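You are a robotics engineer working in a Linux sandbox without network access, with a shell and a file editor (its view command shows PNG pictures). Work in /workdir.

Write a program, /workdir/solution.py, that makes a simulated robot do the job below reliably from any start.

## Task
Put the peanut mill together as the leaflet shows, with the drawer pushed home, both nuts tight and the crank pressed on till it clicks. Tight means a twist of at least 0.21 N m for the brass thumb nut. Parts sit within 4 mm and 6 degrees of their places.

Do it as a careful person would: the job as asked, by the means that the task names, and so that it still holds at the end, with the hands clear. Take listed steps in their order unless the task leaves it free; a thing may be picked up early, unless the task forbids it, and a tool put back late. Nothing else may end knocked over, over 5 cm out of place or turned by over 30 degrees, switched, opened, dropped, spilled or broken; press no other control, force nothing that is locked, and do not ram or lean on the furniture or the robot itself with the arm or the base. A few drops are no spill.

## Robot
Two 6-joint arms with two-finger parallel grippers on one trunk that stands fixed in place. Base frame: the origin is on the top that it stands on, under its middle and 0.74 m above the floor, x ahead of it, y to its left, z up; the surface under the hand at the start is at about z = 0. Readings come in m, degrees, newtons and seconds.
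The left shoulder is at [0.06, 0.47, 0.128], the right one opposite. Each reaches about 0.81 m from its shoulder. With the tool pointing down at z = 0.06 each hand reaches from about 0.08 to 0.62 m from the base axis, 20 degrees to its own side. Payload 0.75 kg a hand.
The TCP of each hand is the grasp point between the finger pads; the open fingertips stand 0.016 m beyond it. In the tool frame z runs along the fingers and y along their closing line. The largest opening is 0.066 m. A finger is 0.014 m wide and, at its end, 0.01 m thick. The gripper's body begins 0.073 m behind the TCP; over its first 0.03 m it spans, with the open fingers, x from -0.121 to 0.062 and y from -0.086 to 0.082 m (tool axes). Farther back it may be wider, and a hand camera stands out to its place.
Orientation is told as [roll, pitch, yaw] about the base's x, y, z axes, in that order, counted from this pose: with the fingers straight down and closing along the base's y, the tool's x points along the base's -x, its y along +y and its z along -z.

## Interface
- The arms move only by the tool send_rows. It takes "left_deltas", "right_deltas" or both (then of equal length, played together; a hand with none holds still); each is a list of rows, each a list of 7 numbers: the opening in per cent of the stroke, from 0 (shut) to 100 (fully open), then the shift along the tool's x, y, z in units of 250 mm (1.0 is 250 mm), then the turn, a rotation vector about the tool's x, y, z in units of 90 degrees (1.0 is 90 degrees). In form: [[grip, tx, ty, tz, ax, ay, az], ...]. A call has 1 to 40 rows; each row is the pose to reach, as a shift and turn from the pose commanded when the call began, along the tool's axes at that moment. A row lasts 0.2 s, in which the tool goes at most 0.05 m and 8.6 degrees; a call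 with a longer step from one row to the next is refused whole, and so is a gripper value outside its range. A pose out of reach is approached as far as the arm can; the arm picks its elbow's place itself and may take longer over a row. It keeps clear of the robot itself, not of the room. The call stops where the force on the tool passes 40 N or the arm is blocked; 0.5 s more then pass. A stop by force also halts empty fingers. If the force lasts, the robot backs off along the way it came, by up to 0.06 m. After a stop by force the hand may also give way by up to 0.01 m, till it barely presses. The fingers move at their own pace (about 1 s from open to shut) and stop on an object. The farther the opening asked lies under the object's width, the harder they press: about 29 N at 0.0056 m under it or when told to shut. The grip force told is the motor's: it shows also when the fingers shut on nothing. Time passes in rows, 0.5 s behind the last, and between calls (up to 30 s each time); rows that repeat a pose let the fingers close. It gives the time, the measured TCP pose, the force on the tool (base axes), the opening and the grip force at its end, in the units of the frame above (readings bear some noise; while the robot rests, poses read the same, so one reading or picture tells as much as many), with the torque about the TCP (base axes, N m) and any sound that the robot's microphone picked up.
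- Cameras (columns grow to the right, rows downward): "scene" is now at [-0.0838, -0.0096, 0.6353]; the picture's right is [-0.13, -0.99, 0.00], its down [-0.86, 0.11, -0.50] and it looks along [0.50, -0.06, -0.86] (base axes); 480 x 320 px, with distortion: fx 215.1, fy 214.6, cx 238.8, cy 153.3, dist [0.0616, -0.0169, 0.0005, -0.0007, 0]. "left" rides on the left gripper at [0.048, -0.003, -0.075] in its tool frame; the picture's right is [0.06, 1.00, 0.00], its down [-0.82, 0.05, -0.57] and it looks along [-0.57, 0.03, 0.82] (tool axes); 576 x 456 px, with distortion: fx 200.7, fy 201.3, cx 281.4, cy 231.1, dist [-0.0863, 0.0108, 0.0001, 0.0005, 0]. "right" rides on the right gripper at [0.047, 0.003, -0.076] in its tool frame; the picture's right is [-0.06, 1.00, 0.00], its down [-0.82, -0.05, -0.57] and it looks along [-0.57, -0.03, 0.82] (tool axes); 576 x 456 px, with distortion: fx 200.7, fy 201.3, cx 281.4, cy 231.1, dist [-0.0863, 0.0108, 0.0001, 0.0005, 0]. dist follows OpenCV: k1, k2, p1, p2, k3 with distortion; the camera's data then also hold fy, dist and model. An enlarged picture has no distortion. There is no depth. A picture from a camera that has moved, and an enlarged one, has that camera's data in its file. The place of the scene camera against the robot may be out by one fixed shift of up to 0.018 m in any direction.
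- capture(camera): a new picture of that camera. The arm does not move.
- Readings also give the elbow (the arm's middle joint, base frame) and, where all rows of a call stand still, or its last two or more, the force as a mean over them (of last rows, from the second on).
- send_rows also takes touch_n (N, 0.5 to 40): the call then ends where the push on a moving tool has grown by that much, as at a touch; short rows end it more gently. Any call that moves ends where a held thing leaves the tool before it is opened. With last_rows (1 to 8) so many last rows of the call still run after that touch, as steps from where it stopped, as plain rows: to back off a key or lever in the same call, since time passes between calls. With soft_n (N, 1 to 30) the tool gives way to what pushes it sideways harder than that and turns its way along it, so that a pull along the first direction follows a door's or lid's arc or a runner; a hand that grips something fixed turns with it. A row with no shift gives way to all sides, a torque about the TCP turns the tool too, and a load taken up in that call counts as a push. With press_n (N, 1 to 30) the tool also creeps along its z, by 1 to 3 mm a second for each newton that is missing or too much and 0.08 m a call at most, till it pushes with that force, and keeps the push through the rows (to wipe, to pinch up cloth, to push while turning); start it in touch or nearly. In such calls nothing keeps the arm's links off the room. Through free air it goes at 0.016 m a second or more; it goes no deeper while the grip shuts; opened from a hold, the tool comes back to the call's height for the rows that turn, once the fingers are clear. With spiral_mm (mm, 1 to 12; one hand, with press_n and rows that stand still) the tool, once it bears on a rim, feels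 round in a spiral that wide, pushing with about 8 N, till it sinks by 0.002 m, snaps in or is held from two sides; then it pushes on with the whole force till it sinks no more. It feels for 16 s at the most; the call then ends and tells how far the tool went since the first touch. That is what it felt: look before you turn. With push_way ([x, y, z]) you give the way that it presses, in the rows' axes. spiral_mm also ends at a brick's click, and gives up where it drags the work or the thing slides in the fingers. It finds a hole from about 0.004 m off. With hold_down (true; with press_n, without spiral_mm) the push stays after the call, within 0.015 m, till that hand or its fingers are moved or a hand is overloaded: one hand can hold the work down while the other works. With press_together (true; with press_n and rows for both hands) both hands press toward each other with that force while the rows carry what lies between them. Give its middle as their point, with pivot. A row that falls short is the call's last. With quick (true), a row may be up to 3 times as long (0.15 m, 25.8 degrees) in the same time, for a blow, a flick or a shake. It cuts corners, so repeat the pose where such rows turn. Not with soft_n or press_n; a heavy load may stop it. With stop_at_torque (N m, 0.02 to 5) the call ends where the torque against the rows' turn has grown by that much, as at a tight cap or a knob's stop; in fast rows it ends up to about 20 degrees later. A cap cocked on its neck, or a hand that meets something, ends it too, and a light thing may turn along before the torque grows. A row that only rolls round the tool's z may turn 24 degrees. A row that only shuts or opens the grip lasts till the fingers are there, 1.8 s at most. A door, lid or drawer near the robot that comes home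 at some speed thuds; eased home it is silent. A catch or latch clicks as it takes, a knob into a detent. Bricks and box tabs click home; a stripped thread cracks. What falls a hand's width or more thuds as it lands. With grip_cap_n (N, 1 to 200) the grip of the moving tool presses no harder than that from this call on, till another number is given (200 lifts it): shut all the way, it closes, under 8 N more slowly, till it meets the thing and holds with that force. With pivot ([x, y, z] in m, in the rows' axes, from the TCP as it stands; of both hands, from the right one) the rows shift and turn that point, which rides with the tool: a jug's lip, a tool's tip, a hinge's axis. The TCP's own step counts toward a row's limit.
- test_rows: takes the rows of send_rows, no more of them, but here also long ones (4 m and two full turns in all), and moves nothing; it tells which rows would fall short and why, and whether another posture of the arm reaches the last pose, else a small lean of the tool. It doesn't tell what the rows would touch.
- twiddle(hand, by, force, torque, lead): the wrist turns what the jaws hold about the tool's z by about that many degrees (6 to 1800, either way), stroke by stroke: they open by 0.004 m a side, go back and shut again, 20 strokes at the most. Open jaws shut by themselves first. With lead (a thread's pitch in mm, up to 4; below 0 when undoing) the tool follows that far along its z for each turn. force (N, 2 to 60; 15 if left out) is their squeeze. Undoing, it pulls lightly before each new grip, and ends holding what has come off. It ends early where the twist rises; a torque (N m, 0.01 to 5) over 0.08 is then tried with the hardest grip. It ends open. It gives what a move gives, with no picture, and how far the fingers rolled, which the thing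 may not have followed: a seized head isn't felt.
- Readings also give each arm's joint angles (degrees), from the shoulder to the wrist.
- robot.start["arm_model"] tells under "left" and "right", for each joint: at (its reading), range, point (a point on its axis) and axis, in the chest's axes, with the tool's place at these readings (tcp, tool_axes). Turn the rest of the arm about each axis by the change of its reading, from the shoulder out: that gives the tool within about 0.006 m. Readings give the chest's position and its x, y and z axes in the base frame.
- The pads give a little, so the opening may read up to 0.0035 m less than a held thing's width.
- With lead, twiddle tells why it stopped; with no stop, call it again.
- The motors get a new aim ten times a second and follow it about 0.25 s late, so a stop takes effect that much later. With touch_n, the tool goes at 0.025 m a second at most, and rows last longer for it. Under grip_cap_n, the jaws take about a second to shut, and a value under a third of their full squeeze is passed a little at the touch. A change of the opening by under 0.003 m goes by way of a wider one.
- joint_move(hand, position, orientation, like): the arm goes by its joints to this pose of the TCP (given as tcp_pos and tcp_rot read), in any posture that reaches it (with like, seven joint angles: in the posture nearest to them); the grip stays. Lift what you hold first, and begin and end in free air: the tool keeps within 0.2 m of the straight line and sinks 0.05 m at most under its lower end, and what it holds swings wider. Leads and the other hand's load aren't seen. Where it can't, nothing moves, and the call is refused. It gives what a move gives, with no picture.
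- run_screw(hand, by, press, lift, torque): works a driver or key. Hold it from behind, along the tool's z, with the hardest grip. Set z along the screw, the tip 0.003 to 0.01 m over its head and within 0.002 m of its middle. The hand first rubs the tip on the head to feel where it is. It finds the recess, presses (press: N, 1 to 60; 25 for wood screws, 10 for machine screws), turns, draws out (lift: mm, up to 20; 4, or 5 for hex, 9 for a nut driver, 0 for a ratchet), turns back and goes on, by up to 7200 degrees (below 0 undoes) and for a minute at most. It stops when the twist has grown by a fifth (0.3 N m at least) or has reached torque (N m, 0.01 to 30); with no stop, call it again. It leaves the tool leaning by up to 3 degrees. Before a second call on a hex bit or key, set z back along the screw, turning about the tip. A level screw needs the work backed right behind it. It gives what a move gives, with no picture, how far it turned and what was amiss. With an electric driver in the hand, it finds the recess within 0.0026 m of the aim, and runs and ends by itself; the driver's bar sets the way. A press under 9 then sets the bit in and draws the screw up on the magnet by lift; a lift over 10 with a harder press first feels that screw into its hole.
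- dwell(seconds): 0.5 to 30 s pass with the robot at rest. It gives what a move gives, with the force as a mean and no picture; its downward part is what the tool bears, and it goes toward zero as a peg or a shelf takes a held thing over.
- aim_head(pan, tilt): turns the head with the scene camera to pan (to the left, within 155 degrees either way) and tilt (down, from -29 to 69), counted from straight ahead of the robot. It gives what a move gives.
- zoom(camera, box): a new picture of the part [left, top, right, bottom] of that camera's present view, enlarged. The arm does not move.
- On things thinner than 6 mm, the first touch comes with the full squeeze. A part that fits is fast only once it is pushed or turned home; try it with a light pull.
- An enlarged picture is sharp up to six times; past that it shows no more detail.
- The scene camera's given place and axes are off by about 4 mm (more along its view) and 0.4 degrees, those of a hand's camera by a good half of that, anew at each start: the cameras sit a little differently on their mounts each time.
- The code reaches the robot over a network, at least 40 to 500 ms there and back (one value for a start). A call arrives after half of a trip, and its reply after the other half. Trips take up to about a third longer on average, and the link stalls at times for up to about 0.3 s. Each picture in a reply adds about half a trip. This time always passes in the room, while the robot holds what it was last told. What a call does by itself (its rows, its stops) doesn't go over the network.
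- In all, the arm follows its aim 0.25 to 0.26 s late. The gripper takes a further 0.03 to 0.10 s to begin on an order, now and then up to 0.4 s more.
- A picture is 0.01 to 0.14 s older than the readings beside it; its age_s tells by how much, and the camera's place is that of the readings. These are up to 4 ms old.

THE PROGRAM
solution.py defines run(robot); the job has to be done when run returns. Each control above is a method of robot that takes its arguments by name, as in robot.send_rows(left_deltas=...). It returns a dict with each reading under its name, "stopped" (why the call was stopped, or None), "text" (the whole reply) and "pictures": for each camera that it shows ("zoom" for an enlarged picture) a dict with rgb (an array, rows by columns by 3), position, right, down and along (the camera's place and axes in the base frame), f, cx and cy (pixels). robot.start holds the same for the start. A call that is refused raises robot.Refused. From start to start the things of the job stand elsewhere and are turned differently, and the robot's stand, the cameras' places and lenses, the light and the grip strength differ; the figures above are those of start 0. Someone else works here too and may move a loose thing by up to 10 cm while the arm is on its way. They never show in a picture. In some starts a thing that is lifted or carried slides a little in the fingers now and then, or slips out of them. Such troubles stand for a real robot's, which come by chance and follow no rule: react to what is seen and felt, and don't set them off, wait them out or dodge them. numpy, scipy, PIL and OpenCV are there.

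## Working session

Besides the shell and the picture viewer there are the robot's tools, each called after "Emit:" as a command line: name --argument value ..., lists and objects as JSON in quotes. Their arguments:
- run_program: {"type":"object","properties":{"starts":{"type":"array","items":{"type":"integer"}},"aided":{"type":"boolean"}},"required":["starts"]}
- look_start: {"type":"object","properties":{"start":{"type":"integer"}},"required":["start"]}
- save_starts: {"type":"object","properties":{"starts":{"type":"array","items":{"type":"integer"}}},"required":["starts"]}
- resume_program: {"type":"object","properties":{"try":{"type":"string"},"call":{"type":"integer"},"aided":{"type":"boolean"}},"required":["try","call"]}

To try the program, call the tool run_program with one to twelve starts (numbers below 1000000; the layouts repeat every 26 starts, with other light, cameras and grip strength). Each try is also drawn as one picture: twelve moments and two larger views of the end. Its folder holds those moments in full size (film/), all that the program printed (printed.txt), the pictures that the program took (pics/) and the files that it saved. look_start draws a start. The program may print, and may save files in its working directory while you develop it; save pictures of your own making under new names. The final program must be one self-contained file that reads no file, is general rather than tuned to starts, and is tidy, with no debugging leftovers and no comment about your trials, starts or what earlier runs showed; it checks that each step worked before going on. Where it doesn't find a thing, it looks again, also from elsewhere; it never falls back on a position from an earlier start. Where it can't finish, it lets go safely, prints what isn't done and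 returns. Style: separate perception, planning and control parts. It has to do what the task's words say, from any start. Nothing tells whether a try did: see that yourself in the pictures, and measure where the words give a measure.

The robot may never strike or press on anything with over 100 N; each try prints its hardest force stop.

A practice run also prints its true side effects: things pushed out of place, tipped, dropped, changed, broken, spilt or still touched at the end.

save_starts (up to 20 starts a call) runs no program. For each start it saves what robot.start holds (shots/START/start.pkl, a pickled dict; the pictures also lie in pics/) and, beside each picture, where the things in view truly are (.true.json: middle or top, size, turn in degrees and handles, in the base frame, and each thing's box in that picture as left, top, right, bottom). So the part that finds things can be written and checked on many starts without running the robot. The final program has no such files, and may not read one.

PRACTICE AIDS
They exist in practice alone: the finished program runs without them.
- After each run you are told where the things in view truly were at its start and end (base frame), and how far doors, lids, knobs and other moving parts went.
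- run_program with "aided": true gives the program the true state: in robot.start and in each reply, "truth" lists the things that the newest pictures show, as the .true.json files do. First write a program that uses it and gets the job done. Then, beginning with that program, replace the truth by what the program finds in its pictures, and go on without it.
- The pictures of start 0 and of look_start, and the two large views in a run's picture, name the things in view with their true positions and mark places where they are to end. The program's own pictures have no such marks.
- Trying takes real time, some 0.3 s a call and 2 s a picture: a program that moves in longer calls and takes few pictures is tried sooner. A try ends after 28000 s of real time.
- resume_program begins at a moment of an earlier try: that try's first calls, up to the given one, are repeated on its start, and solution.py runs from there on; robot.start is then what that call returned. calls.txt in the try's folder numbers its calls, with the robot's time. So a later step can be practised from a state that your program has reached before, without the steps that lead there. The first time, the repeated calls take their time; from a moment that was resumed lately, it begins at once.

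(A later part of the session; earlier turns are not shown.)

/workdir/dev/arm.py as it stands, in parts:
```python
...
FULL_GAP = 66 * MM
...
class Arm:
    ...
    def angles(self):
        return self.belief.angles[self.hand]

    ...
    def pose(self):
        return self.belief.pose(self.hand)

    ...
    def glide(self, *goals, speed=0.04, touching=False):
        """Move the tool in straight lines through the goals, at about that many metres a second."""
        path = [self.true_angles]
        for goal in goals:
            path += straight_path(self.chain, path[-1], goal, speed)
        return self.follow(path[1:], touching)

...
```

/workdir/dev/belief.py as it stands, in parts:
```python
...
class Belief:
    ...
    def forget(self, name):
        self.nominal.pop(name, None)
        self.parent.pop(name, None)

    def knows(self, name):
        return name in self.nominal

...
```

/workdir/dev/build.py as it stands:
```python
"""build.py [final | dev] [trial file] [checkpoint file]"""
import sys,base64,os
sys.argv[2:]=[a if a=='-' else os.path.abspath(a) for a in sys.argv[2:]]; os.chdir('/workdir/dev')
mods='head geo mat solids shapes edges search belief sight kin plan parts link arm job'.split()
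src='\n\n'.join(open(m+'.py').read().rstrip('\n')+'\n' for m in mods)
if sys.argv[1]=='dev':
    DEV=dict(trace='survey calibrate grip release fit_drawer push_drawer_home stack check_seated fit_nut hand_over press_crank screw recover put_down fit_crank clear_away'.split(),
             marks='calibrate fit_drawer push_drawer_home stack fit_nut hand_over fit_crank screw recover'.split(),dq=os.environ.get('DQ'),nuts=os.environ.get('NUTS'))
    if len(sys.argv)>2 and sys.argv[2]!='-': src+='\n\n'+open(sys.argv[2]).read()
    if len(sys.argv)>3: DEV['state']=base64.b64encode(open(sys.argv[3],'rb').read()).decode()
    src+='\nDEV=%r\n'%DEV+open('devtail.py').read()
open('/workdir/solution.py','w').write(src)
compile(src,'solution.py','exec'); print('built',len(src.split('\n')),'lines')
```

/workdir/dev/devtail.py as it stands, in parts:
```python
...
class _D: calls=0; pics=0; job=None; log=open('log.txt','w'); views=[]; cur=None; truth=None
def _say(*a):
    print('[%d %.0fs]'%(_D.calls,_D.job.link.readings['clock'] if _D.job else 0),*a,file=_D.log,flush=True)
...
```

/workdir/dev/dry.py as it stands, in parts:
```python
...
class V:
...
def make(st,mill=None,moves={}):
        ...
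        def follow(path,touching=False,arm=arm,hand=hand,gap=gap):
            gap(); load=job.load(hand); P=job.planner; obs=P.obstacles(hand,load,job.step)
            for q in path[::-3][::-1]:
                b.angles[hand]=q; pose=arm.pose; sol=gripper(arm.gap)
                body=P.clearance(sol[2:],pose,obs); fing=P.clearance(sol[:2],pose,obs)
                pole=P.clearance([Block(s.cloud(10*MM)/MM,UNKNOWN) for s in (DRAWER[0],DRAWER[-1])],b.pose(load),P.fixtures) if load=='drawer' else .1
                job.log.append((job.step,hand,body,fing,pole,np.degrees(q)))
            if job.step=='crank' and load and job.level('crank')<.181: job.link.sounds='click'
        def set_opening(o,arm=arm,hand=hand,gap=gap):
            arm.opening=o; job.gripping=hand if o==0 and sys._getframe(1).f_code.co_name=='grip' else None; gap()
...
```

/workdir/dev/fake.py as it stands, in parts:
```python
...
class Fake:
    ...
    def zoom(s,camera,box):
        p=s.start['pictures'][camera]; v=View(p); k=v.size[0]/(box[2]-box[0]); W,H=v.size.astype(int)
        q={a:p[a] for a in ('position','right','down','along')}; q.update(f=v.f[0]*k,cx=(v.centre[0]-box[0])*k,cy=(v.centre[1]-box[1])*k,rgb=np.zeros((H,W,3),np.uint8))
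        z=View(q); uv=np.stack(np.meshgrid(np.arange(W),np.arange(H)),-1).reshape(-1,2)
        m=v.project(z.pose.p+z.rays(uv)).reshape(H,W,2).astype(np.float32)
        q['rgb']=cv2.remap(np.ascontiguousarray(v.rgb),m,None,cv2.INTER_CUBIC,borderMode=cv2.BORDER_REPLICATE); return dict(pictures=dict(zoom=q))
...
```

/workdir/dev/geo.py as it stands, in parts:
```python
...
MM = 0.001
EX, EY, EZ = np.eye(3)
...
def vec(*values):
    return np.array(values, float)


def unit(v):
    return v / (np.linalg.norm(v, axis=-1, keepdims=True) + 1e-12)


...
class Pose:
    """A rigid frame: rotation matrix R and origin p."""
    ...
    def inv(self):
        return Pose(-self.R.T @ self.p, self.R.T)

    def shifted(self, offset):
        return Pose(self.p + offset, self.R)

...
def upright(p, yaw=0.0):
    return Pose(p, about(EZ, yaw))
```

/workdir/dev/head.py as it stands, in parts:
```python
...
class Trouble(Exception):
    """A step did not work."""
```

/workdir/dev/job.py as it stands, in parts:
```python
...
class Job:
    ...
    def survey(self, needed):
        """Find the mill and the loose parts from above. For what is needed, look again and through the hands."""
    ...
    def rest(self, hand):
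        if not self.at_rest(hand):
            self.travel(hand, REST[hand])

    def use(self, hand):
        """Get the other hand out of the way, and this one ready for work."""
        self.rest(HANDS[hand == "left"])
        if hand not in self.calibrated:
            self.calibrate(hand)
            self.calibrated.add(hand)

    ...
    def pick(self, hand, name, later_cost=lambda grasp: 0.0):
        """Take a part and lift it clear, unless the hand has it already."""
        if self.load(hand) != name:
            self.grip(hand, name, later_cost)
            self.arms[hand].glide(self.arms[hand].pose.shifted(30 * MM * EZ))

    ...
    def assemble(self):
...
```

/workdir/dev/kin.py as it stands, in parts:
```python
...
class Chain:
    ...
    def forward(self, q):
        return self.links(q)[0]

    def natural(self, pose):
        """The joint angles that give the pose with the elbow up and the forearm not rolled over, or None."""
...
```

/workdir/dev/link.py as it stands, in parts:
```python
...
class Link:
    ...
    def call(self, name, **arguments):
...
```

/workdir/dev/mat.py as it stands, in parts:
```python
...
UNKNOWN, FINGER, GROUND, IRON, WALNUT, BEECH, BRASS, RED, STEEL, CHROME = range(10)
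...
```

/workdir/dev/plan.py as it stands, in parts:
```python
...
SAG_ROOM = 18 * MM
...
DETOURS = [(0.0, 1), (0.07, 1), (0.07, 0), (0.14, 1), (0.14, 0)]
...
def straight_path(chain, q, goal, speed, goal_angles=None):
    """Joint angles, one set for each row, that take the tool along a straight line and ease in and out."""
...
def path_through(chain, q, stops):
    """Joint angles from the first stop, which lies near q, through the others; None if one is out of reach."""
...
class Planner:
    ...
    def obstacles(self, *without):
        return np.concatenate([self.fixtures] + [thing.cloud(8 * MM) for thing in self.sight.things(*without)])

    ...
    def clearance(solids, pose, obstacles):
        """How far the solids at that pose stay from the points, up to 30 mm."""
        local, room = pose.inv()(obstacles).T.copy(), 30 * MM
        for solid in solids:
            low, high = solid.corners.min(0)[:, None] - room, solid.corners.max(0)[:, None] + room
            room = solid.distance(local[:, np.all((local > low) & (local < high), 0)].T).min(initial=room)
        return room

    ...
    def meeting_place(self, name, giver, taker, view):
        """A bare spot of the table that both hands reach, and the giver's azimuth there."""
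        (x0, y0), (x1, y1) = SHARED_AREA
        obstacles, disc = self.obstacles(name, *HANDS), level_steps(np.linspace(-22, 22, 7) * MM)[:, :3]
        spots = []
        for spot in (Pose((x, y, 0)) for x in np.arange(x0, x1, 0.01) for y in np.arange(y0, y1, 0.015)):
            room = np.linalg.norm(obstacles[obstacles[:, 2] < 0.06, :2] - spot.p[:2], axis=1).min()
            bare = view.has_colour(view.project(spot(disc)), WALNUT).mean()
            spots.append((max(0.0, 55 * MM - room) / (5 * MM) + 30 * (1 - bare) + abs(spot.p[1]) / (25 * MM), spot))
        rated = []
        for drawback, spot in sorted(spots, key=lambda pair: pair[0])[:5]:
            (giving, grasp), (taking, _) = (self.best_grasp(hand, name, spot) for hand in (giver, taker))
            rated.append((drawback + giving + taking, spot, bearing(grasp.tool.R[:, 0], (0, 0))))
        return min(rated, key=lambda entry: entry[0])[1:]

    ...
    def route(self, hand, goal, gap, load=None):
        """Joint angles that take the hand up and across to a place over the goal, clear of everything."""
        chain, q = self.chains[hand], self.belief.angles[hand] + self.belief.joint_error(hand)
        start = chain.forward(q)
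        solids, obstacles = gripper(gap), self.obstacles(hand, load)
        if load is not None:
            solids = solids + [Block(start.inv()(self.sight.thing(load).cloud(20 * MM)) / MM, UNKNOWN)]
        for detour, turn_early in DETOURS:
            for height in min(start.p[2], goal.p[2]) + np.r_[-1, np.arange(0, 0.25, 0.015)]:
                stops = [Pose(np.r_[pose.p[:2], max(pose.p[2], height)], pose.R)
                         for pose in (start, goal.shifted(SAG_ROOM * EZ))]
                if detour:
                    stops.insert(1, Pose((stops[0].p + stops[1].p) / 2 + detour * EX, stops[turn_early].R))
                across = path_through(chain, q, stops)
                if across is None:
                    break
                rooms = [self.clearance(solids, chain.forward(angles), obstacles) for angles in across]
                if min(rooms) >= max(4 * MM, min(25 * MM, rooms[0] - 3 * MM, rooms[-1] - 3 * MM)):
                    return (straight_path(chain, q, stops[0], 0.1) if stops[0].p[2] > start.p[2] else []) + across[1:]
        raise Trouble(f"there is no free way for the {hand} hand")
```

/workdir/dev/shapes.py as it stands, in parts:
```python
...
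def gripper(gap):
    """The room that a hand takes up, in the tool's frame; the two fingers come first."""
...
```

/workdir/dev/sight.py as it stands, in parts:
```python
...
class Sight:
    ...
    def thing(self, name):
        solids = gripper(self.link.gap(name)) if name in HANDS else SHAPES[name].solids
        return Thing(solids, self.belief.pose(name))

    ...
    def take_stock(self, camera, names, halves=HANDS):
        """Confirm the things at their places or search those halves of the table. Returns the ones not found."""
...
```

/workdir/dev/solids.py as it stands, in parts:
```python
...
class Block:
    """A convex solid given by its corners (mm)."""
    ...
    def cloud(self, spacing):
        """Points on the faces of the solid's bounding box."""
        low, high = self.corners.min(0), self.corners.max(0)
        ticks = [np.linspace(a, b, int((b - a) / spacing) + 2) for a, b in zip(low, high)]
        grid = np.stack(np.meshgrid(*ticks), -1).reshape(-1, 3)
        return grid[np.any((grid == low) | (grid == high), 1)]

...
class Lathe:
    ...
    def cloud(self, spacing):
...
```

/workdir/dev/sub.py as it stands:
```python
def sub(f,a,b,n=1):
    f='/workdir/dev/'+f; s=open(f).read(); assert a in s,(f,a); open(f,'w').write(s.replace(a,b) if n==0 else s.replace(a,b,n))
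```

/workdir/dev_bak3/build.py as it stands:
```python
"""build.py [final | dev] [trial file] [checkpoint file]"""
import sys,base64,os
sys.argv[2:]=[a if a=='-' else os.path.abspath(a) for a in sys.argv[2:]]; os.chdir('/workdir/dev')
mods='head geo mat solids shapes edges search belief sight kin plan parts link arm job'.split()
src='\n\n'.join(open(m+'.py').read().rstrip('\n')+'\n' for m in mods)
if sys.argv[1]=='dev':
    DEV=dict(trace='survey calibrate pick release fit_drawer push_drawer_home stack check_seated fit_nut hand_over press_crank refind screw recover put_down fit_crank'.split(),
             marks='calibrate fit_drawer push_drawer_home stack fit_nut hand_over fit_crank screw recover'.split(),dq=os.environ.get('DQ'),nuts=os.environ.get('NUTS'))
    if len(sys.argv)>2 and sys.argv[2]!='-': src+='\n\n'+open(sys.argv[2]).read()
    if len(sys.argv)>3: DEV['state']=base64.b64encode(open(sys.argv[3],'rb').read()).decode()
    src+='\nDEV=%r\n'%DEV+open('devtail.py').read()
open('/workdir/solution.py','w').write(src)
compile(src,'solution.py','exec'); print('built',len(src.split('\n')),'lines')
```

```bash
cd /workdir; cat > /tmp/p2.py <<'E'
import sys; sys.path.insert(0,"/workdir/dev"); from dry import *
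for seed in map(int,sys.argv[1:]):
    r=np.random.default_rng(seed); st=STARTS[r.integers(len(STARTS))]
    job=make(st,upright((r.uniform(.21,.26),r.uniform(.022,.08),0),r.uniform(-16,16)))
    route=job.planner.route
    def rt(hand,goal,gap,load=None):
        try: return route(hand,goal,gap,load)
        except Trouble:
            print(seed,job.step,hand,load,[f.name for f in traceback.extract_stack()][-5:-1],'from',p6(job.belief.pose(hand)),np.degrees(job.belief.angles[hand]).round(),'to',p6(goal))
            ch=job.arms[hand].chain; q=job.belief.angles[hand]; start=ch.forward(q); print(ch.natural(goal) is not None and np.degrees(ch.natural(goal)).round())
            solids=gripper(gap); obs=job.planner.obstacles(hand,load)
            if load: solids = solids + [Block(start.inv()(job.sight.thing(load).cloud(20 * MM)) / MM, UNKNOWN)]
            for h in (0,.1,.15,.2,.25):
                stops=[Pose(np.r_[p.p[:2],max(p.p[2],h)],p.R) for p in (start,goal.shifted(SAG_ROOM*EZ))]
                a=path_through(ch,q,stops); print(h, a and np.round([1000*job.planner.clearance(solids,ch.forward(x),obs) for x in a]))
            raise
    job.planner.route=rt; job.clear_away=lambda:0; job.assemble()
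E
OMP_NUM_THREADS=1 OPENBLAS_NUM_THREADS=1 python3 /tmp/p2.py 36 40 44 | cut -c1-220
```

```text
36 far nut left None ['hand_over', 'use', 'rest', 'travel'] from [ 90. -60.  61.] [109.6 142.8  -0. ] [87. 40. 62.  0. 78. 12.] to [300. 400. 240.] [ 23.5 178.5   0. ]
[ 16. -21. 109.  -0.  92.   1.]
0 [ 22.  19.  18.  19.  16.   8.   9.  15.   3.  -8. -10.  -4.  10.  17.  22.  30.  30.  30.  30.  30.  30.  30.  30.  30.  30.  30.  30.  30.  30.  30.]
0.1 [29. 28. 24. 23. 15. 10. 12. 19. 10.  1.  0. 10. 24. 30. 30. 30. 30. 30. 30. 30. 30. 30. 30. 30. 30. 30. 30. 30. 30.]
0.15 [29. 27. 23. 21. 14. 12. 14. 25. 20. 13. 17. 27. 30. 30. 30. 30. 30. 30. 30. 30. 30. 30. 30. 30. 30. 30. 30. 30.]
0.2 [29. 27. 23. 21. 14. 12. 14. 25. 30. 30. 30. 30. 30. 30. 30. 30. 30. 30. 30. 30. 30. 30. 30. 30. 30. 30. 30. 30.]
0.25 None
Stopped, because there is no free way for the left hand. Not fitted: far nut, cover, crank
40 far nut left far nut ['fit_nut', 'hand_over', 'put_down', 'travel'] from [100. 249.  58.] [ -7.9 179.8  -0. ] [ 80. -15. 141.   0.  54.  85.] to [100. -60.  38.] [-178.5  -23.5    0. ]
[ 86.  41.  64.  -0.  75. -79.]
0 [30. 30. 30. 30. 30. 30. 23. 16. 14.  8. -1.  3. 17. 30. 16. 11. 13. 12. 12. 19. 15. 16. 13. 15. 14. 16. 19. 20. 21. 23. 24.]
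0.1 [30. 30. 30. 30. 30. 30. 30. 30. 30. 30. 30. 28. 30. 30. 19. 19. 19. 19. 19. 21. 26. 23. 22. 24. 23. 24. 26. 28. 30. 30. 30.]
0.15 [30. 30. 30. 30. 30. 30. 30. 30. 30. 30. 30. 30. 30. 30. 30. 30. 30. 30. 30. 28. 26. 23. 22. 24. 23. 24. 26. 28. 30. 30. 30.]
0.2 [30. 30. 30. 30. 30. 30. 30. 30. 30. 30. 30. 30. 30. 30. 30. 30. 30. 30. 30. 28. 26. 23. 21. 24. 23. 24. 26. 28. 30. 30. 30.]
0.25 None
Stopped, because there is no free way for the left hand. Not fitted: far nut, cover, crank
44 far nut left far nut ['fit_nut', 'hand_over', 'put_down', 'travel'] from [118. 267.  58.] [-14.1 179.4  -0. ] [ 74. -17. 143.   0.  54.  83.] to [100. -60.  38.] [-178.5  -23.5    0. ]
[ 86.  41.  64.  -0.  75. -79.]
0 [ 30.  30.  30.  30.  30.  30.  30.  25.  24.   9.   1.  -6.  -8.  -8.   3.   7.  -3. -10. -14. -10.   1.   8.  17.  16.  17.  16.  20.  21.  22.  23.  24.]
0.1 [30. 30. 30. 30. 30. 30. 30. 30. 30. 30. 30. 30. 17. 20. 18. 19. 19. 19. 19. 16. 17. 20. 17. 19. 26. 26. 27. 28. 30. 30. 30.]
0.15 [30. 30. 30. 30. 30. 30. 30. 30. 30. 30. 30. 30. 30. 30. 30. 30. 26. 27. 27. 26. 30. 27. 25. 24. 26. 26. 27. 28. 30. 30. 30.]
0.2 [30. 30. 30. 30. 30. 30. 30. 30. 30. 30. 30. 30. 30. 30. 30. 30. 30. 30. 30. 30. 30. 27. 25. 24. 26. 26. 27. 28. 30. 30. 30.]
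0.25 None
Stopped, because there is no free way for the left hand. Not fitted: far nut, cover, crank
```

```bash
cd /workdir/dev && cat > /tmp/e1.py <<'E'
import sys; sys.path.insert(0,'/workdir/dev')
from sub import sub
sub('plan.py','abs(spot.p[1]) / (25 * MM)','abs(spot.p[1]) / (7 * MM)')
s=open('plan.py').read()
a=s.index('        for detour, turn_early in DETOURS:')
s=s[:a]+'''        roomiest = (-np.inf, None)
        for detour, turn_early in DETOURS:
            for height in min(start.p[2], goal.p[2]) + np.r_[-1, np.arange(0, 0.25, 0.015)]:
                stops = [Pose(np.r_[pose.p[:2], max(pose.p[2], height)], pose.R)
                         for pose in (start, goal.shifted(SAG_ROOM * EZ))]
                if detour:
                    stops.insert(1, Pose((stops[0].p + stops[1].p) / 2 + detour * EX, stops[turn_early].R))
                across = path_through(chain, q, stops)
                if across is None:
                    break
                rooms = [self.clearance(solids, chain.forward(angles), obstacles) for angles in across]
                path = (straight_path(chain, q, stops[0], 0.1) if stops[0].p[2] > start.p[2] else []) + across[1:]
                if min(rooms) >= max(4 * MM, min(25 * MM, rooms[0] - 3 * MM, rooms[-1] - 3 * MM)):
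                    return path
                if min(rooms) > roomiest[0] + 1 * MM:
                    roomiest = min(rooms), path
        if roomiest[0] < 4 * MM:
            raise Trouble(f"there is no free way for the {hand} hand")
        return roomiest[1]
'''
open('plan.py','w').write(s)
E
python3 /tmp/e1.py; cd /workdir; cat > /tmp/tr.py <<'E'
def trial(robot):
    job=Job(robot); job.survey('drawer'); r=np.random.default_rng(int(abs(job.belief.pose('body').p[0])*1e6))
    for name in ('spindle','near nut','far nut','crank','cover','ring','hopper','drawer','spindle','near nut','far nut','crank','spindle'):
        hand='left' if name in ('drawer','near nut','far nut') else 'right'
        try:
            if not job.belief.knows(name): continue
            job.use(hand); job.pick(hand,name); arm=job.arms[hand]; h=r.uniform(.01,.12); side=r.uniform(0,1)>.6
            goal=arm.pose.shifted(h*EZ)
            if side:
                arm.glide(arm.pose.shifted(.12*EZ),speed=.1); goal=arm.pose.shifted(unit((job.belief.pose('body').p-arm.pose.p)*vec(1,1,0))*h)
            path=straight_path(arm.chain,arm.true_angles,Pose(goal.p+unit(goal.p-arm.pose.p)*.03,goal.R),.11)
            send=arm.send
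            def dropping(poses,openings=None,**k):
                n=len(poses); return send(poses,[0.0]*max(1,n-4)+[min(FULL_GAP,job.grasp.width+.02)]*(n-max(1,n-4)),**k)
            arm.send=dropping; arm.opening=min(FULL_GAP,job.grasp.width+.02)
            try: arm.follow(path)
            finally: del arm.send
            job.belief.forget(name); job.rest(hand); job.link.call('capture',camera='scene')
            _say('DROP',name,'h %.0f'%(h*1000),side,[(t['centre'],t['yaw'],t['tilt']) for t in _D.truth if (name.split()[-1] in t['name'].split()[-1])])
            _say('DROP found',not job.sight.take_stock('scene',[name]))
        except Trouble as e:
            _say('DROP trouble',name,e); job.belief.forget(name); job.arms[hand].set_opening(FULL_GAP); job.rest(hand)
E
python3 dev/build.py dev /tmp/tr.py
```

```text
built 2056 lines
```

Emit:
run_program --starts '[0,1,4,6,12]' --aided true

```text
start 0: the program ran to its end; ended at 500 s after 187 calls; force stops 0; side effects: ml nut1 was dropped, not set down; ml rotor was dropped, not set down; ml hopper was dropped, not set down; ml ring was dropped, not set down; ml nut0 was dropped, not set down; picture: runs/033_start0/film.png
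truly, at the start (base frame, m): peanut mill body middle [0.223, 0.069, 0.063], turned -90.0 degrees; mill drawer middle [0.256, 0.291, 0.027], turned -88.0 degrees; grinding ring middle [0.053, -0.169, 0.015], turned -88.0 degrees; grinding spindle middle [0.157, -0.315, 0.063], turned -88.0 degrees; mill hopper middle [0.253, -0.221, 0.032], turned -88.0 degrees; hopper cover middle [0.152, -0.195, 0.017], turned -88.0 degrees; brass thumb nut middle [0.138, 0.319, 0.013], turned -88.0 degrees; brass thumb nut middle [0.14, 0.255, 0.013], turned -88.0 degrees; mill crank middle [0.065, -0.286, 0.031], turned -88.0 degrees; finished pastry roll middle [0.465, 0.44, 0.014], turned -87.0 degrees; small brown tray middle [0.495, 0.44, 0.011], turned -90.0 degrees; finished pastry roll middle [0.523, 0.44, 0.014], turned -94.0 degrees; peanut mill leaflet middle [0.507, -0.04, 0.133], turned -92.0 degrees; mill parts tray middle [0.153, -0.235, 0.017], turned -88.0 degrees; drawer tray middle [0.224, 0.289, 0.007], turned -88.0 degrees; large pastry sheet middle [0.444, -0.42, 0.016]
truly, at the end (base frame, m): peanut mill body middle [0.223, 0.069, 0.063], turned -90.0 degrees; mill drawer middle [0.256, 0.302, 0.027], turned -89.0 degrees; grinding ring middle [0.113, -0.086, 0.02], turned -86.0 degrees; grinding spindle middle [0.232, -0.103, 0.023], turned -47.0 degrees; mill hopper middle [0.247, -0.209, 0.032], turned -85.0 degrees; hopper cover middle [0.152, -0.196, 0.017], turned -88.0 degrees; brass thumb nut middle [0.112, 0.347, 0.013], turned 163.0 degrees; brass thumb nut middle [0.112, 0.278, 0.018], turned 166.0 degrees; mill crank middle [0.066, -0.285, 0.031], turned -89.0 degrees; drawer tray middle [0.224, 0.296, 0.007], turned -89.0 degrees;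 large pastry sheet middle [0.444, -0.42, 0.016]; finished pastry roll middle [0.465, 0.44, 0.014], turned -87.0 degrees; blue pastry board middle [0.48, -0.42, 0.008], turned -90.0 degrees; mill parts tray middle [0.153, -0.235, 0.017], turned -88.0 degrees; small brown tray middle [0.495, 0.44, 0.011], turned -90.0 degrees; finished pastry roll middle [0.523, 0.44, 0.014], turned -94.0 degrees

start 1: the program ran to its end; ended at 394 s after 174 calls; force stops 0; side effects: ml nut0 was dropped, not set down; ml hopper was dropped, not set down; ml rotor was dropped, not set down; ml lid was dropped, not set down; picture: runs/033_start1/film.png
truly, at the start (base frame, m): peanut mill body middle [0.236, 0.06, 0.063], turned -77.0 degrees; mill drawer middle [0.214, 0.291, 0.027], turned -85.0 degrees; grinding ring middle [0.067, -0.158, 0.015], turned -98.0 degrees; grinding spindle middle [0.144, -0.32, 0.063], turned -98.0 degrees; mill hopper middle [0.255, -0.244, 0.032], turned -98.0 degrees; hopper cover middle [0.16, -0.201, 0.017], turned -98.0 degrees; brass thumb nut middle [0.095, 0.313, 0.013], turned -85.0 degrees; brass thumb nut middle [0.1, 0.249, 0.013], turned -85.0 degrees; mill crank middle [0.06, -0.275, 0.031], turned -98.0 degrees; peanut mill leaflet middle [0.453, 0.084, 0.133], turned -90.0 degrees; mill parts tray middle [0.155, -0.241, 0.017], turned -98.0 degrees; large pastry sheet middle [0.444, -0.42, 0.016]; drawer tray middle [0.182, 0.288, 0.007], turned -85.0 degrees; blue pastry board middle [0.48, -0.42, 0.008], turned -90.0 degrees
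truly, at the end (base frame, m): peanut mill body middle [0.236, 0.06, 0.063], turned -77.0 degrees; mill drawer middle [0.215, 0.292, 0.027], turned -85.0 degrees; grinding ring middle [0.065, -0.16, 0.015], turned -98.0 degrees; grinding spindle middle [0.165, -0.323, 0.02], turned -180.0 degrees; mill hopper middle [0.25, -0.243, 0.032], turned -95.0 degrees; hopper cover middle [0.192, -0.108, 0.027], turned -95.0 degrees; brass thumb nut middle [0.126, 0.265, 0.013], turned -75.0 degrees; brass thumb nut middle [0.099, 0.249, 0.013], turned -78.0 degrees; mill crank middle [0.059, -0.281, 0.031], turned -99.0 degrees; large pastry sheet middle [0.444, -0.42, 0.016]; drawer tray middle [0.182, 0.288, 0.007], turned -85.0 degrees; finished pastry roll middle [0.465, 0.44, 0.014], turned -87.0 degrees; blue pastry board middle [0.48, -0.42, 0.008], turned -90.0 degrees; mill parts tray middle [0.155, -0.24, 0.017], turned -98.0 degrees; small brown tray middle [0.495, 0.44, 0.011], turned -90.0 degrees; finished pastry roll middle [0.523, 0.44, 0.014], turned -94.0 degrees

start 4: the program ran to its end; ended at 375 s after 171 calls; force stops 0; side effects: none; picture: runs/033_start4/film.png
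truly, at the start (base frame, m): peanut mill body middle [0.223, 0.073, 0.063], turned -93.0 degrees; mill drawer middle [0.244, 0.319, 0.027], turned -84.0 degrees; grinding ring middle [0.06, -0.163, 0.015], turned -87.0 degrees; grinding spindle middle [0.165, -0.309, 0.063], turned -87.0 degrees; mill hopper middle [0.261, -0.214, 0.032], turned -87.0 degrees; hopper cover middle [0.159, -0.189, 0.017], turned -87.0 degrees; brass thumb nut middle [0.124, 0.338, 0.013], turned -84.0 degrees; brass thumb nut middle [0.131, 0.275, 0.013], turned -84.0 degrees; mill crank middle [0.073, -0.28, 0.031], turned -87.0 degrees; peanut mill leaflet middle [0.508, 0.047, 0.133], turned -94.0 degrees; mill parts tray middle [0.161, -0.229, 0.017], turned -87.0 degrees; large pastry sheet middle [0.444, -0.42, 0.016]; blue pastry board middle [0.48, -0.42, 0.008], turned -90.0 degrees; drawer tray middle [0.212, 0.316, 0.007], turned -84.0 degrees
truly, at the end (base frame, m): peanut mill body middle [0.223, 0.073, 0.063], turned -93.0 degrees; mill drawer middle [0.244, 0.322, 0.027], turned -83.0 degrees; grinding ring middle [0.061, -0.164, 0.015], turned -88.0 degrees; grinding spindle middle [0.109, -0.334, 0.016], turned -68.0 degrees; mill hopper middle [0.225, -0.213, 0.038], turned -87.0 degrees; hopper cover middle [0.162, -0.188, 0.017], turned -87.0 degrees; brass thumb nut middle [0.162, 0.258, 0.018], turned 6.0 degrees; brass thumb nut middle [0.127, 0.277, 0.013], turned -76.0 degrees; mill crank middle [0.085, -0.257, 0.026], turned -86.0 degrees; drawer tray middle [0.212, 0.316, 0.007], turned -84.0 degrees; large pastry sheet middle [0.444, -0.42, 0.016]; finished pastry roll middle [0.465, 0.44, 0.014], turned -87.0 degrees; blue pastry board middle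 [0.48, -0.42, 0.008], turned -90.0 degrees; mill parts tray middle [0.163, -0.227, 0.017], turned -87.0 degrees; small brown tray middle [0.495, 0.44, 0.011], turned -90.0 degrees; finished pastry roll middle [0.523, 0.44, 0.014], turned -94.0 degrees

start 6: the program ran to its end; ended at 387 s after 158 calls; force stops 0; side effects: ml nut0 was dropped, not set down; ml rotor was dropped, not set down; ml drawer was dropped, not set down; ml nut1 was dropped, not set down; picture: runs/033_start6/film.png
truly, at the start (base frame, m): peanut mill body middle [0.234, 0.06, 0.063], turned -99.0 degrees; mill drawer middle [0.262, 0.312, 0.027], turned -86.0 degrees; grinding ring middle [0.036, -0.164, 0.015], turned -88.0 degrees; grinding spindle middle [0.14, -0.31, 0.063], turned -88.0 degrees; mill hopper middle [0.237, -0.216, 0.032], turned -88.0 degrees; hopper cover middle [0.136, -0.19, 0.017], turned -88.0 degrees; brass thumb nut middle [0.143, 0.335, 0.013], turned -86.0 degrees; brass thumb nut middle [0.148, 0.272, 0.013], turned -86.0 degrees; mill crank middle [0.049, -0.28, 0.031], turned -88.0 degrees; peanut mill leaflet middle [0.523, 0.06, 0.133], turned -92.0 degrees; mill parts tray middle [0.137, -0.23, 0.017], turned -88.0 degrees; drawer tray middle [0.23, 0.31, 0.007], turned -86.0 degrees; large pastry sheet middle [0.444, -0.42, 0.016]; blue pastry board middle [0.48, -0.42, 0.008], turned -90.0 degrees
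truly, at the end (base frame, m): peanut mill body middle [0.234, 0.06, 0.063], turned -99.0 degrees; mill drawer middle [0.261, 0.267, 0.033], turned -85.0 degrees; grinding ring middle [0.035, -0.162, 0.015], turned -87.0 degrees; grinding spindle middle [0.191, -0.216, 0.021], turned -94.0 degrees; mill hopper middle [0.197, -0.218, 0.04], turned -89.0 degrees; hopper cover middle [0.119, -0.191, 0.04], turned -94.0 degrees; brass thumb nut middle [0.127, 0.325, 0.018], turned -111.0 degrees; brass thumb nut middle [0.174, 0.213, 0.009], turned -85.0 degrees; mill crank middle [0.07, -0.218, 0.018], turned -74.0 degrees; drawer tray middle [0.23, 0.31, 0.007], turned -86.0 degrees; large pastry sheet middle [0.444, -0.42, 0.016]; finished pastry roll middle [0.465, 0.44, 0.014], turned -87.0 degrees; blue pastry board middle [0.48, -0.42, 0.008], turned -90.0 degrees; small brown tray middle [0.495, 0.44, 0.011], turned -90.0 degrees; finished pastry roll middle [0.523, 0.44, 0.014], turned -94.0 degrees; mill parts tray middle [0.137, -0.23, 0.017], turned -88.0 degrees

start 12: the program ran to its end; ended at 499 s after 198 calls; force stops 0; side effects: ml nut0 was dropped, not set down; ml lid was dropped, not set down; ml rotor was dropped, not set down; ml nut1 was dropped, not set down; picture: runs/033_start12/film.png
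truly, at the start (base frame, m): peanut mill body middle [0.219, 0.062, 0.063], turned -100.0 degrees; mill drawer middle [0.177, 0.317, 0.027], turned -80.0 degrees; grinding ring middle [0.044, -0.16, 0.015], turned -86.0 degrees; grinding spindle middle [0.151, -0.303, 0.063], turned -86.0 degrees; mill hopper middle [0.245, -0.207, 0.032], turned -86.0 degrees; hopper cover middle [0.143, -0.184, 0.017], turned -86.0 degrees; brass thumb nut middle [0.056, 0.328, 0.013], turned -80.0 degrees; brass thumb nut middle [0.068, 0.265, 0.013], turned -80.0 degrees; mill crank middle [0.059, -0.277, 0.031], turned -86.0 degrees; peanut mill leaflet middle [0.508, -0.039, 0.133], turned -95.0 degrees; mill parts tray middle [0.146, -0.224, 0.017], turned -86.0 degrees; large pastry sheet middle [0.444, -0.42, 0.016]; blue pastry board middle [0.48, -0.42, 0.008], turned -90.0 degrees; drawer tray middle [0.146, 0.311, 0.007], turned -80.0 degrees
truly, at the end (base frame, m): peanut mill body middle [0.219, 0.062, 0.063], turned -100.0 degrees; mill drawer middle [0.201, 0.317, 0.034], turned -95.0 degrees; grinding ring middle [0.043, -0.161, 0.015], turned -86.0 degrees; grinding spindle middle [0.151, -0.303, 0.063], turned -91.0 degrees; mill hopper middle [0.239, -0.206, 0.032], turned -84.0 degrees; hopper cover middle [0.139, -0.184, 0.017], turned -86.0 degrees; brass thumb nut middle [0.133, 0.217, 0.011], turned -90.0 degrees; brass thumb nut middle [0.075, 0.089, 0.009], turned -160.0 degrees; mill crank middle [0.057, -0.277, 0.031], turned -87.0 degrees; large pastry sheet middle [0.444, -0.42, 0.016]; finished pastry roll middle [0.465, 0.44, 0.014], turned -87.0 degrees; drawer tray middle [0.156, 0.303, 0.016], turned -88.0 degrees; blue pastry board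 middle [0.48, -0.42, 0.008], turned -90.0 degrees; small brown tray middle [0.495, 0.44, 0.011], turned -90.0 degrees; mill parts tray middle [0.146, -0.223, 0.017], turned -86.0 degrees; finished pastry roll middle [0.523, 0.44, 0.014], turned -94.0 degrees
```

```bash
cd /workdir; for d in runs/033_*/; do echo $d; grep -a "DROP" $d/log.txt | sed 's/.*DROP //' | tr '\n' ' ' | sed 's/found True/+\n/g; s/found False/MISSED\n/g' | cut -c1-170; done
```

```text
runs/033_start0/
spindle h 30 False [([0.157, -0.315, 0.063], -85.0, 0)] +
 near nut h 34 True [([0.138, 0.319, 0.013], -88.0, 0), ([0.148, 0.252, 0.018], -14.0, 90)] MISSED
 far nut h 91 True [([0.175, 0.235, 0.016], -98.0, 46), ([0.15, 0.256, 0.018], -18.0, 90)] +
 crank h 76 False [([0.066, -0.287, 0.031], -88.0, 0)] +
 cover h 13 False [([0.152, -0.196, 0.017], -88.0, 0)] +
 ring h 109 True [([0.113, -0.086, 0.02], -86.0, 21)] MISSED
 hopper h 20 True [([0.247, -0.209, 0.032], -85.0, 0)] +
 drawer h 11 False [([0.256, 0.295, 0.027], -87.0, 0)] +
 spindle h 16 True [([0.164, -0.282, 0.063], -90.0, 0)] +
 far nut h 91 False [([0.112, 0.347, 0.013], 163.0, 0), ([0.112, 0.278, 0.018], 166.0, 90)] +
 crank h 90 False [([0.066, -0.285, 0.031], -89.0, 0)] +
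 spindle h 118 True [([0.232, -0.103, 0.023], -47.0, 87)] MISSED
 
runs/033_start1/
spindle h 89 True [([0.165, -0.324, 0.02], -180.0, 90)] MISSED
 near nut h 49 False [([0.096, 0.312, 0.013], -82.0, 0), ([0.1, 0.249, 0.013], -85.0, 0)] +
 far nut h 27 False [([0.096, 0.312, 0.013], -82.0, 0), ([0.099, 0.251, 0.013], -83.0, 0)] +
 crank h 10 False [([0.062, -0.279, 0.031], -100.0, 0)] +
 cover h 110 True [([0.192, -0.108, 0.027], -95.0, 7)] +
 ring h 19 False [([0.065, -0.16, 0.015], -98.0, 0)] +
 hopper h 105 False [([0.25, -0.243, 0.032], -95.0, 0)] +
 drawer h 36 False [([0.215, 0.292, 0.027], -85.0, 0)] +
 near nut h 60 True [([0.126, 0.265, 0.013], -75.0, 0), ([0.099, 0.251, 0.013], -83.0, 0)] +
 far nut h 77 False [([0.126, 0.265, 0.013], -75.0, 0), ([0.099, 0.249, 0.013], -78.0, 0)] +
 crank h 62 False [([0.059, -0.281, 0.031], -99.0, 0)] +
 
runs/033_start12/
spindle h 59 False [([0.151, -0.304, 0.063], -87.0, 0)] +
 near nut h 65 True [([0.092, 0.281, 0.013], -97.0, 0), ([0.067, 0.265, 0.013], -79.0, 0)] +
 far nut h 52 True [([0.092, 0.281, 0.013], -96.0, 0), ([0.058, 0.24, 0.013], 173.0, 0)] +
 crank h 40 False [([0.059, -0.277, 0.031], -88.0, 0)] +
 cover h 99 False [([0.139, -0.184, 0.017], -86.0, 0)] +
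 ring h 83 False [([0.043, -0.161, 0.015], -86.0, 0)] +
 hopper h 98 False [([0.239, -0.207, 0.032], -84.0, 0)] +
 drawer h 59 False [([0.188, 0.325, 0.027], -86.0, 0)] +
 spindle h 77 False [([0.151, -0.303, 0.063], -92.0, 0)] +
 near nut h 78 True [([0.133, 0.215, 0.009], -90.0, 0), ([0.058, 0.24, 0.013], 173.0, 0)] +
 far nut h 42 True [([0.133, 0.217, 0.011], -90.0, 11), ([0.075, 0.089, 0.009], -160.0, 180)] +
 crank h 65 False [([0.057, -0.277, 0.031], -87.0, 0)] +
 spindle h 90 False [([0.151, -0.303, 0.063], -91.0, 0)] +
 
runs/033_start4/
spindle h 39 False [([0.123, -0.342, 0.058], -47.0, 61)] MISSED
 near nut h 96 False [([0.125, 0.34, 0.013], -78.0, 0), ([0.131, 0.275, 0.013], -84.0, 0)] +
 far nut h 86 False [([0.125, 0.34, 0.013], -78.0, 0), ([0.13, 0.277, 0.013], -78.0, 0)] +
 crank h 40 True [([0.086, -0.258, 0.026], -86.0, 11)] +
 cover h 72 False [([0.161, -0.189, 0.017], -87.0, 0)] +
 ring h 16 False [([0.06, -0.165, 0.015], -88.0, 0)] +
 hopper h 115 False [([0.223, -0.214, 0.039], -85.0, 18)] MISSED
 drawer h 37 False [([0.244, 0.322, 0.027], -83.0, 0)] +
 near nut h 113 True [([0.162, 0.258, 0.018], 6.0, 90), ([0.13, 0.277, 0.013], -78.0, 0)] MISSED
 far nut h 33 False [([0.162, 0.258, 0.018], 6.0, 90), ([0.127, 0.277, 0.013], -76.0, 0)] +
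 crank h 95 False [([0.085, -0.257, 0.026], -86.0, 11)] +
 
runs/033_start6/
spindle h 117 True [([0.189, -0.204, 0.073], -95.0, 16)] +
 near nut h 78 True [([0.143, 0.335, 0.013], -86.0, 0), ([0.175, 0.213, 0.009], -81.0, 0)] +
 far nut h 24 True [([0.147, 0.319, 0.013], -99.0, 0), ([0.175, 0.213, 0.009], -81.0, 0)] +
 crank h 66 False [([0.048, -0.282, 0.031], -89.0, 0)] +
 cover h 90 False [([0.121, -0.189, 0.038], -100.0, 37)] +
 trouble ring the right arm was stopped: stopped in row 7 (right hand): the held thing left the tool; the commanded pose is now the measured one trouble hopper the hopper
 trouble spindle there is no free way for the right hand near nut h 42 False [([0.147, 0.319, 0.013], -99.0, 0), ([0.174, 0.213, 0.009], -85.0, 0)] +
 trouble far nut the left arm was stopped: stopped in row 2 (left hand): the held thing left the tool; the commanded pose is now the measured one crank h 94 True [([0.07,
 
```

```bash
cd /workdir; ls runs/033_start0/pics | tail -5; python3 - <<'E'
import glob,cv2,numpy as np
ims=[]
for s in (0,1,4,6,12):
    f=sorted(glob.glob(f'runs/033_start{s}/pics/*zoom.png'))[-2:]
    ims+= [cv2.imread(x) for x in f]
print([i.shape for i in ims])
ims+= [ims[0]*0]*2
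cv2.imwrite('/tmp/m.png',np.vstack([np.hstack(ims[k:k+4]) for k in (0,4,8)]))
E
```

```text
215_scene.png
216_zoom.json
216_zoom.png
217_zoom.json
217_zoom.png
[(320, 480, 3), (320, 480, 3), (320, 480, 3), (320, 480, 3), (320, 480, 3), (320, 480, 3), (320, 480, 3), (320, 480, 3), (320, 480, 3), (320, 480, 3)]
```

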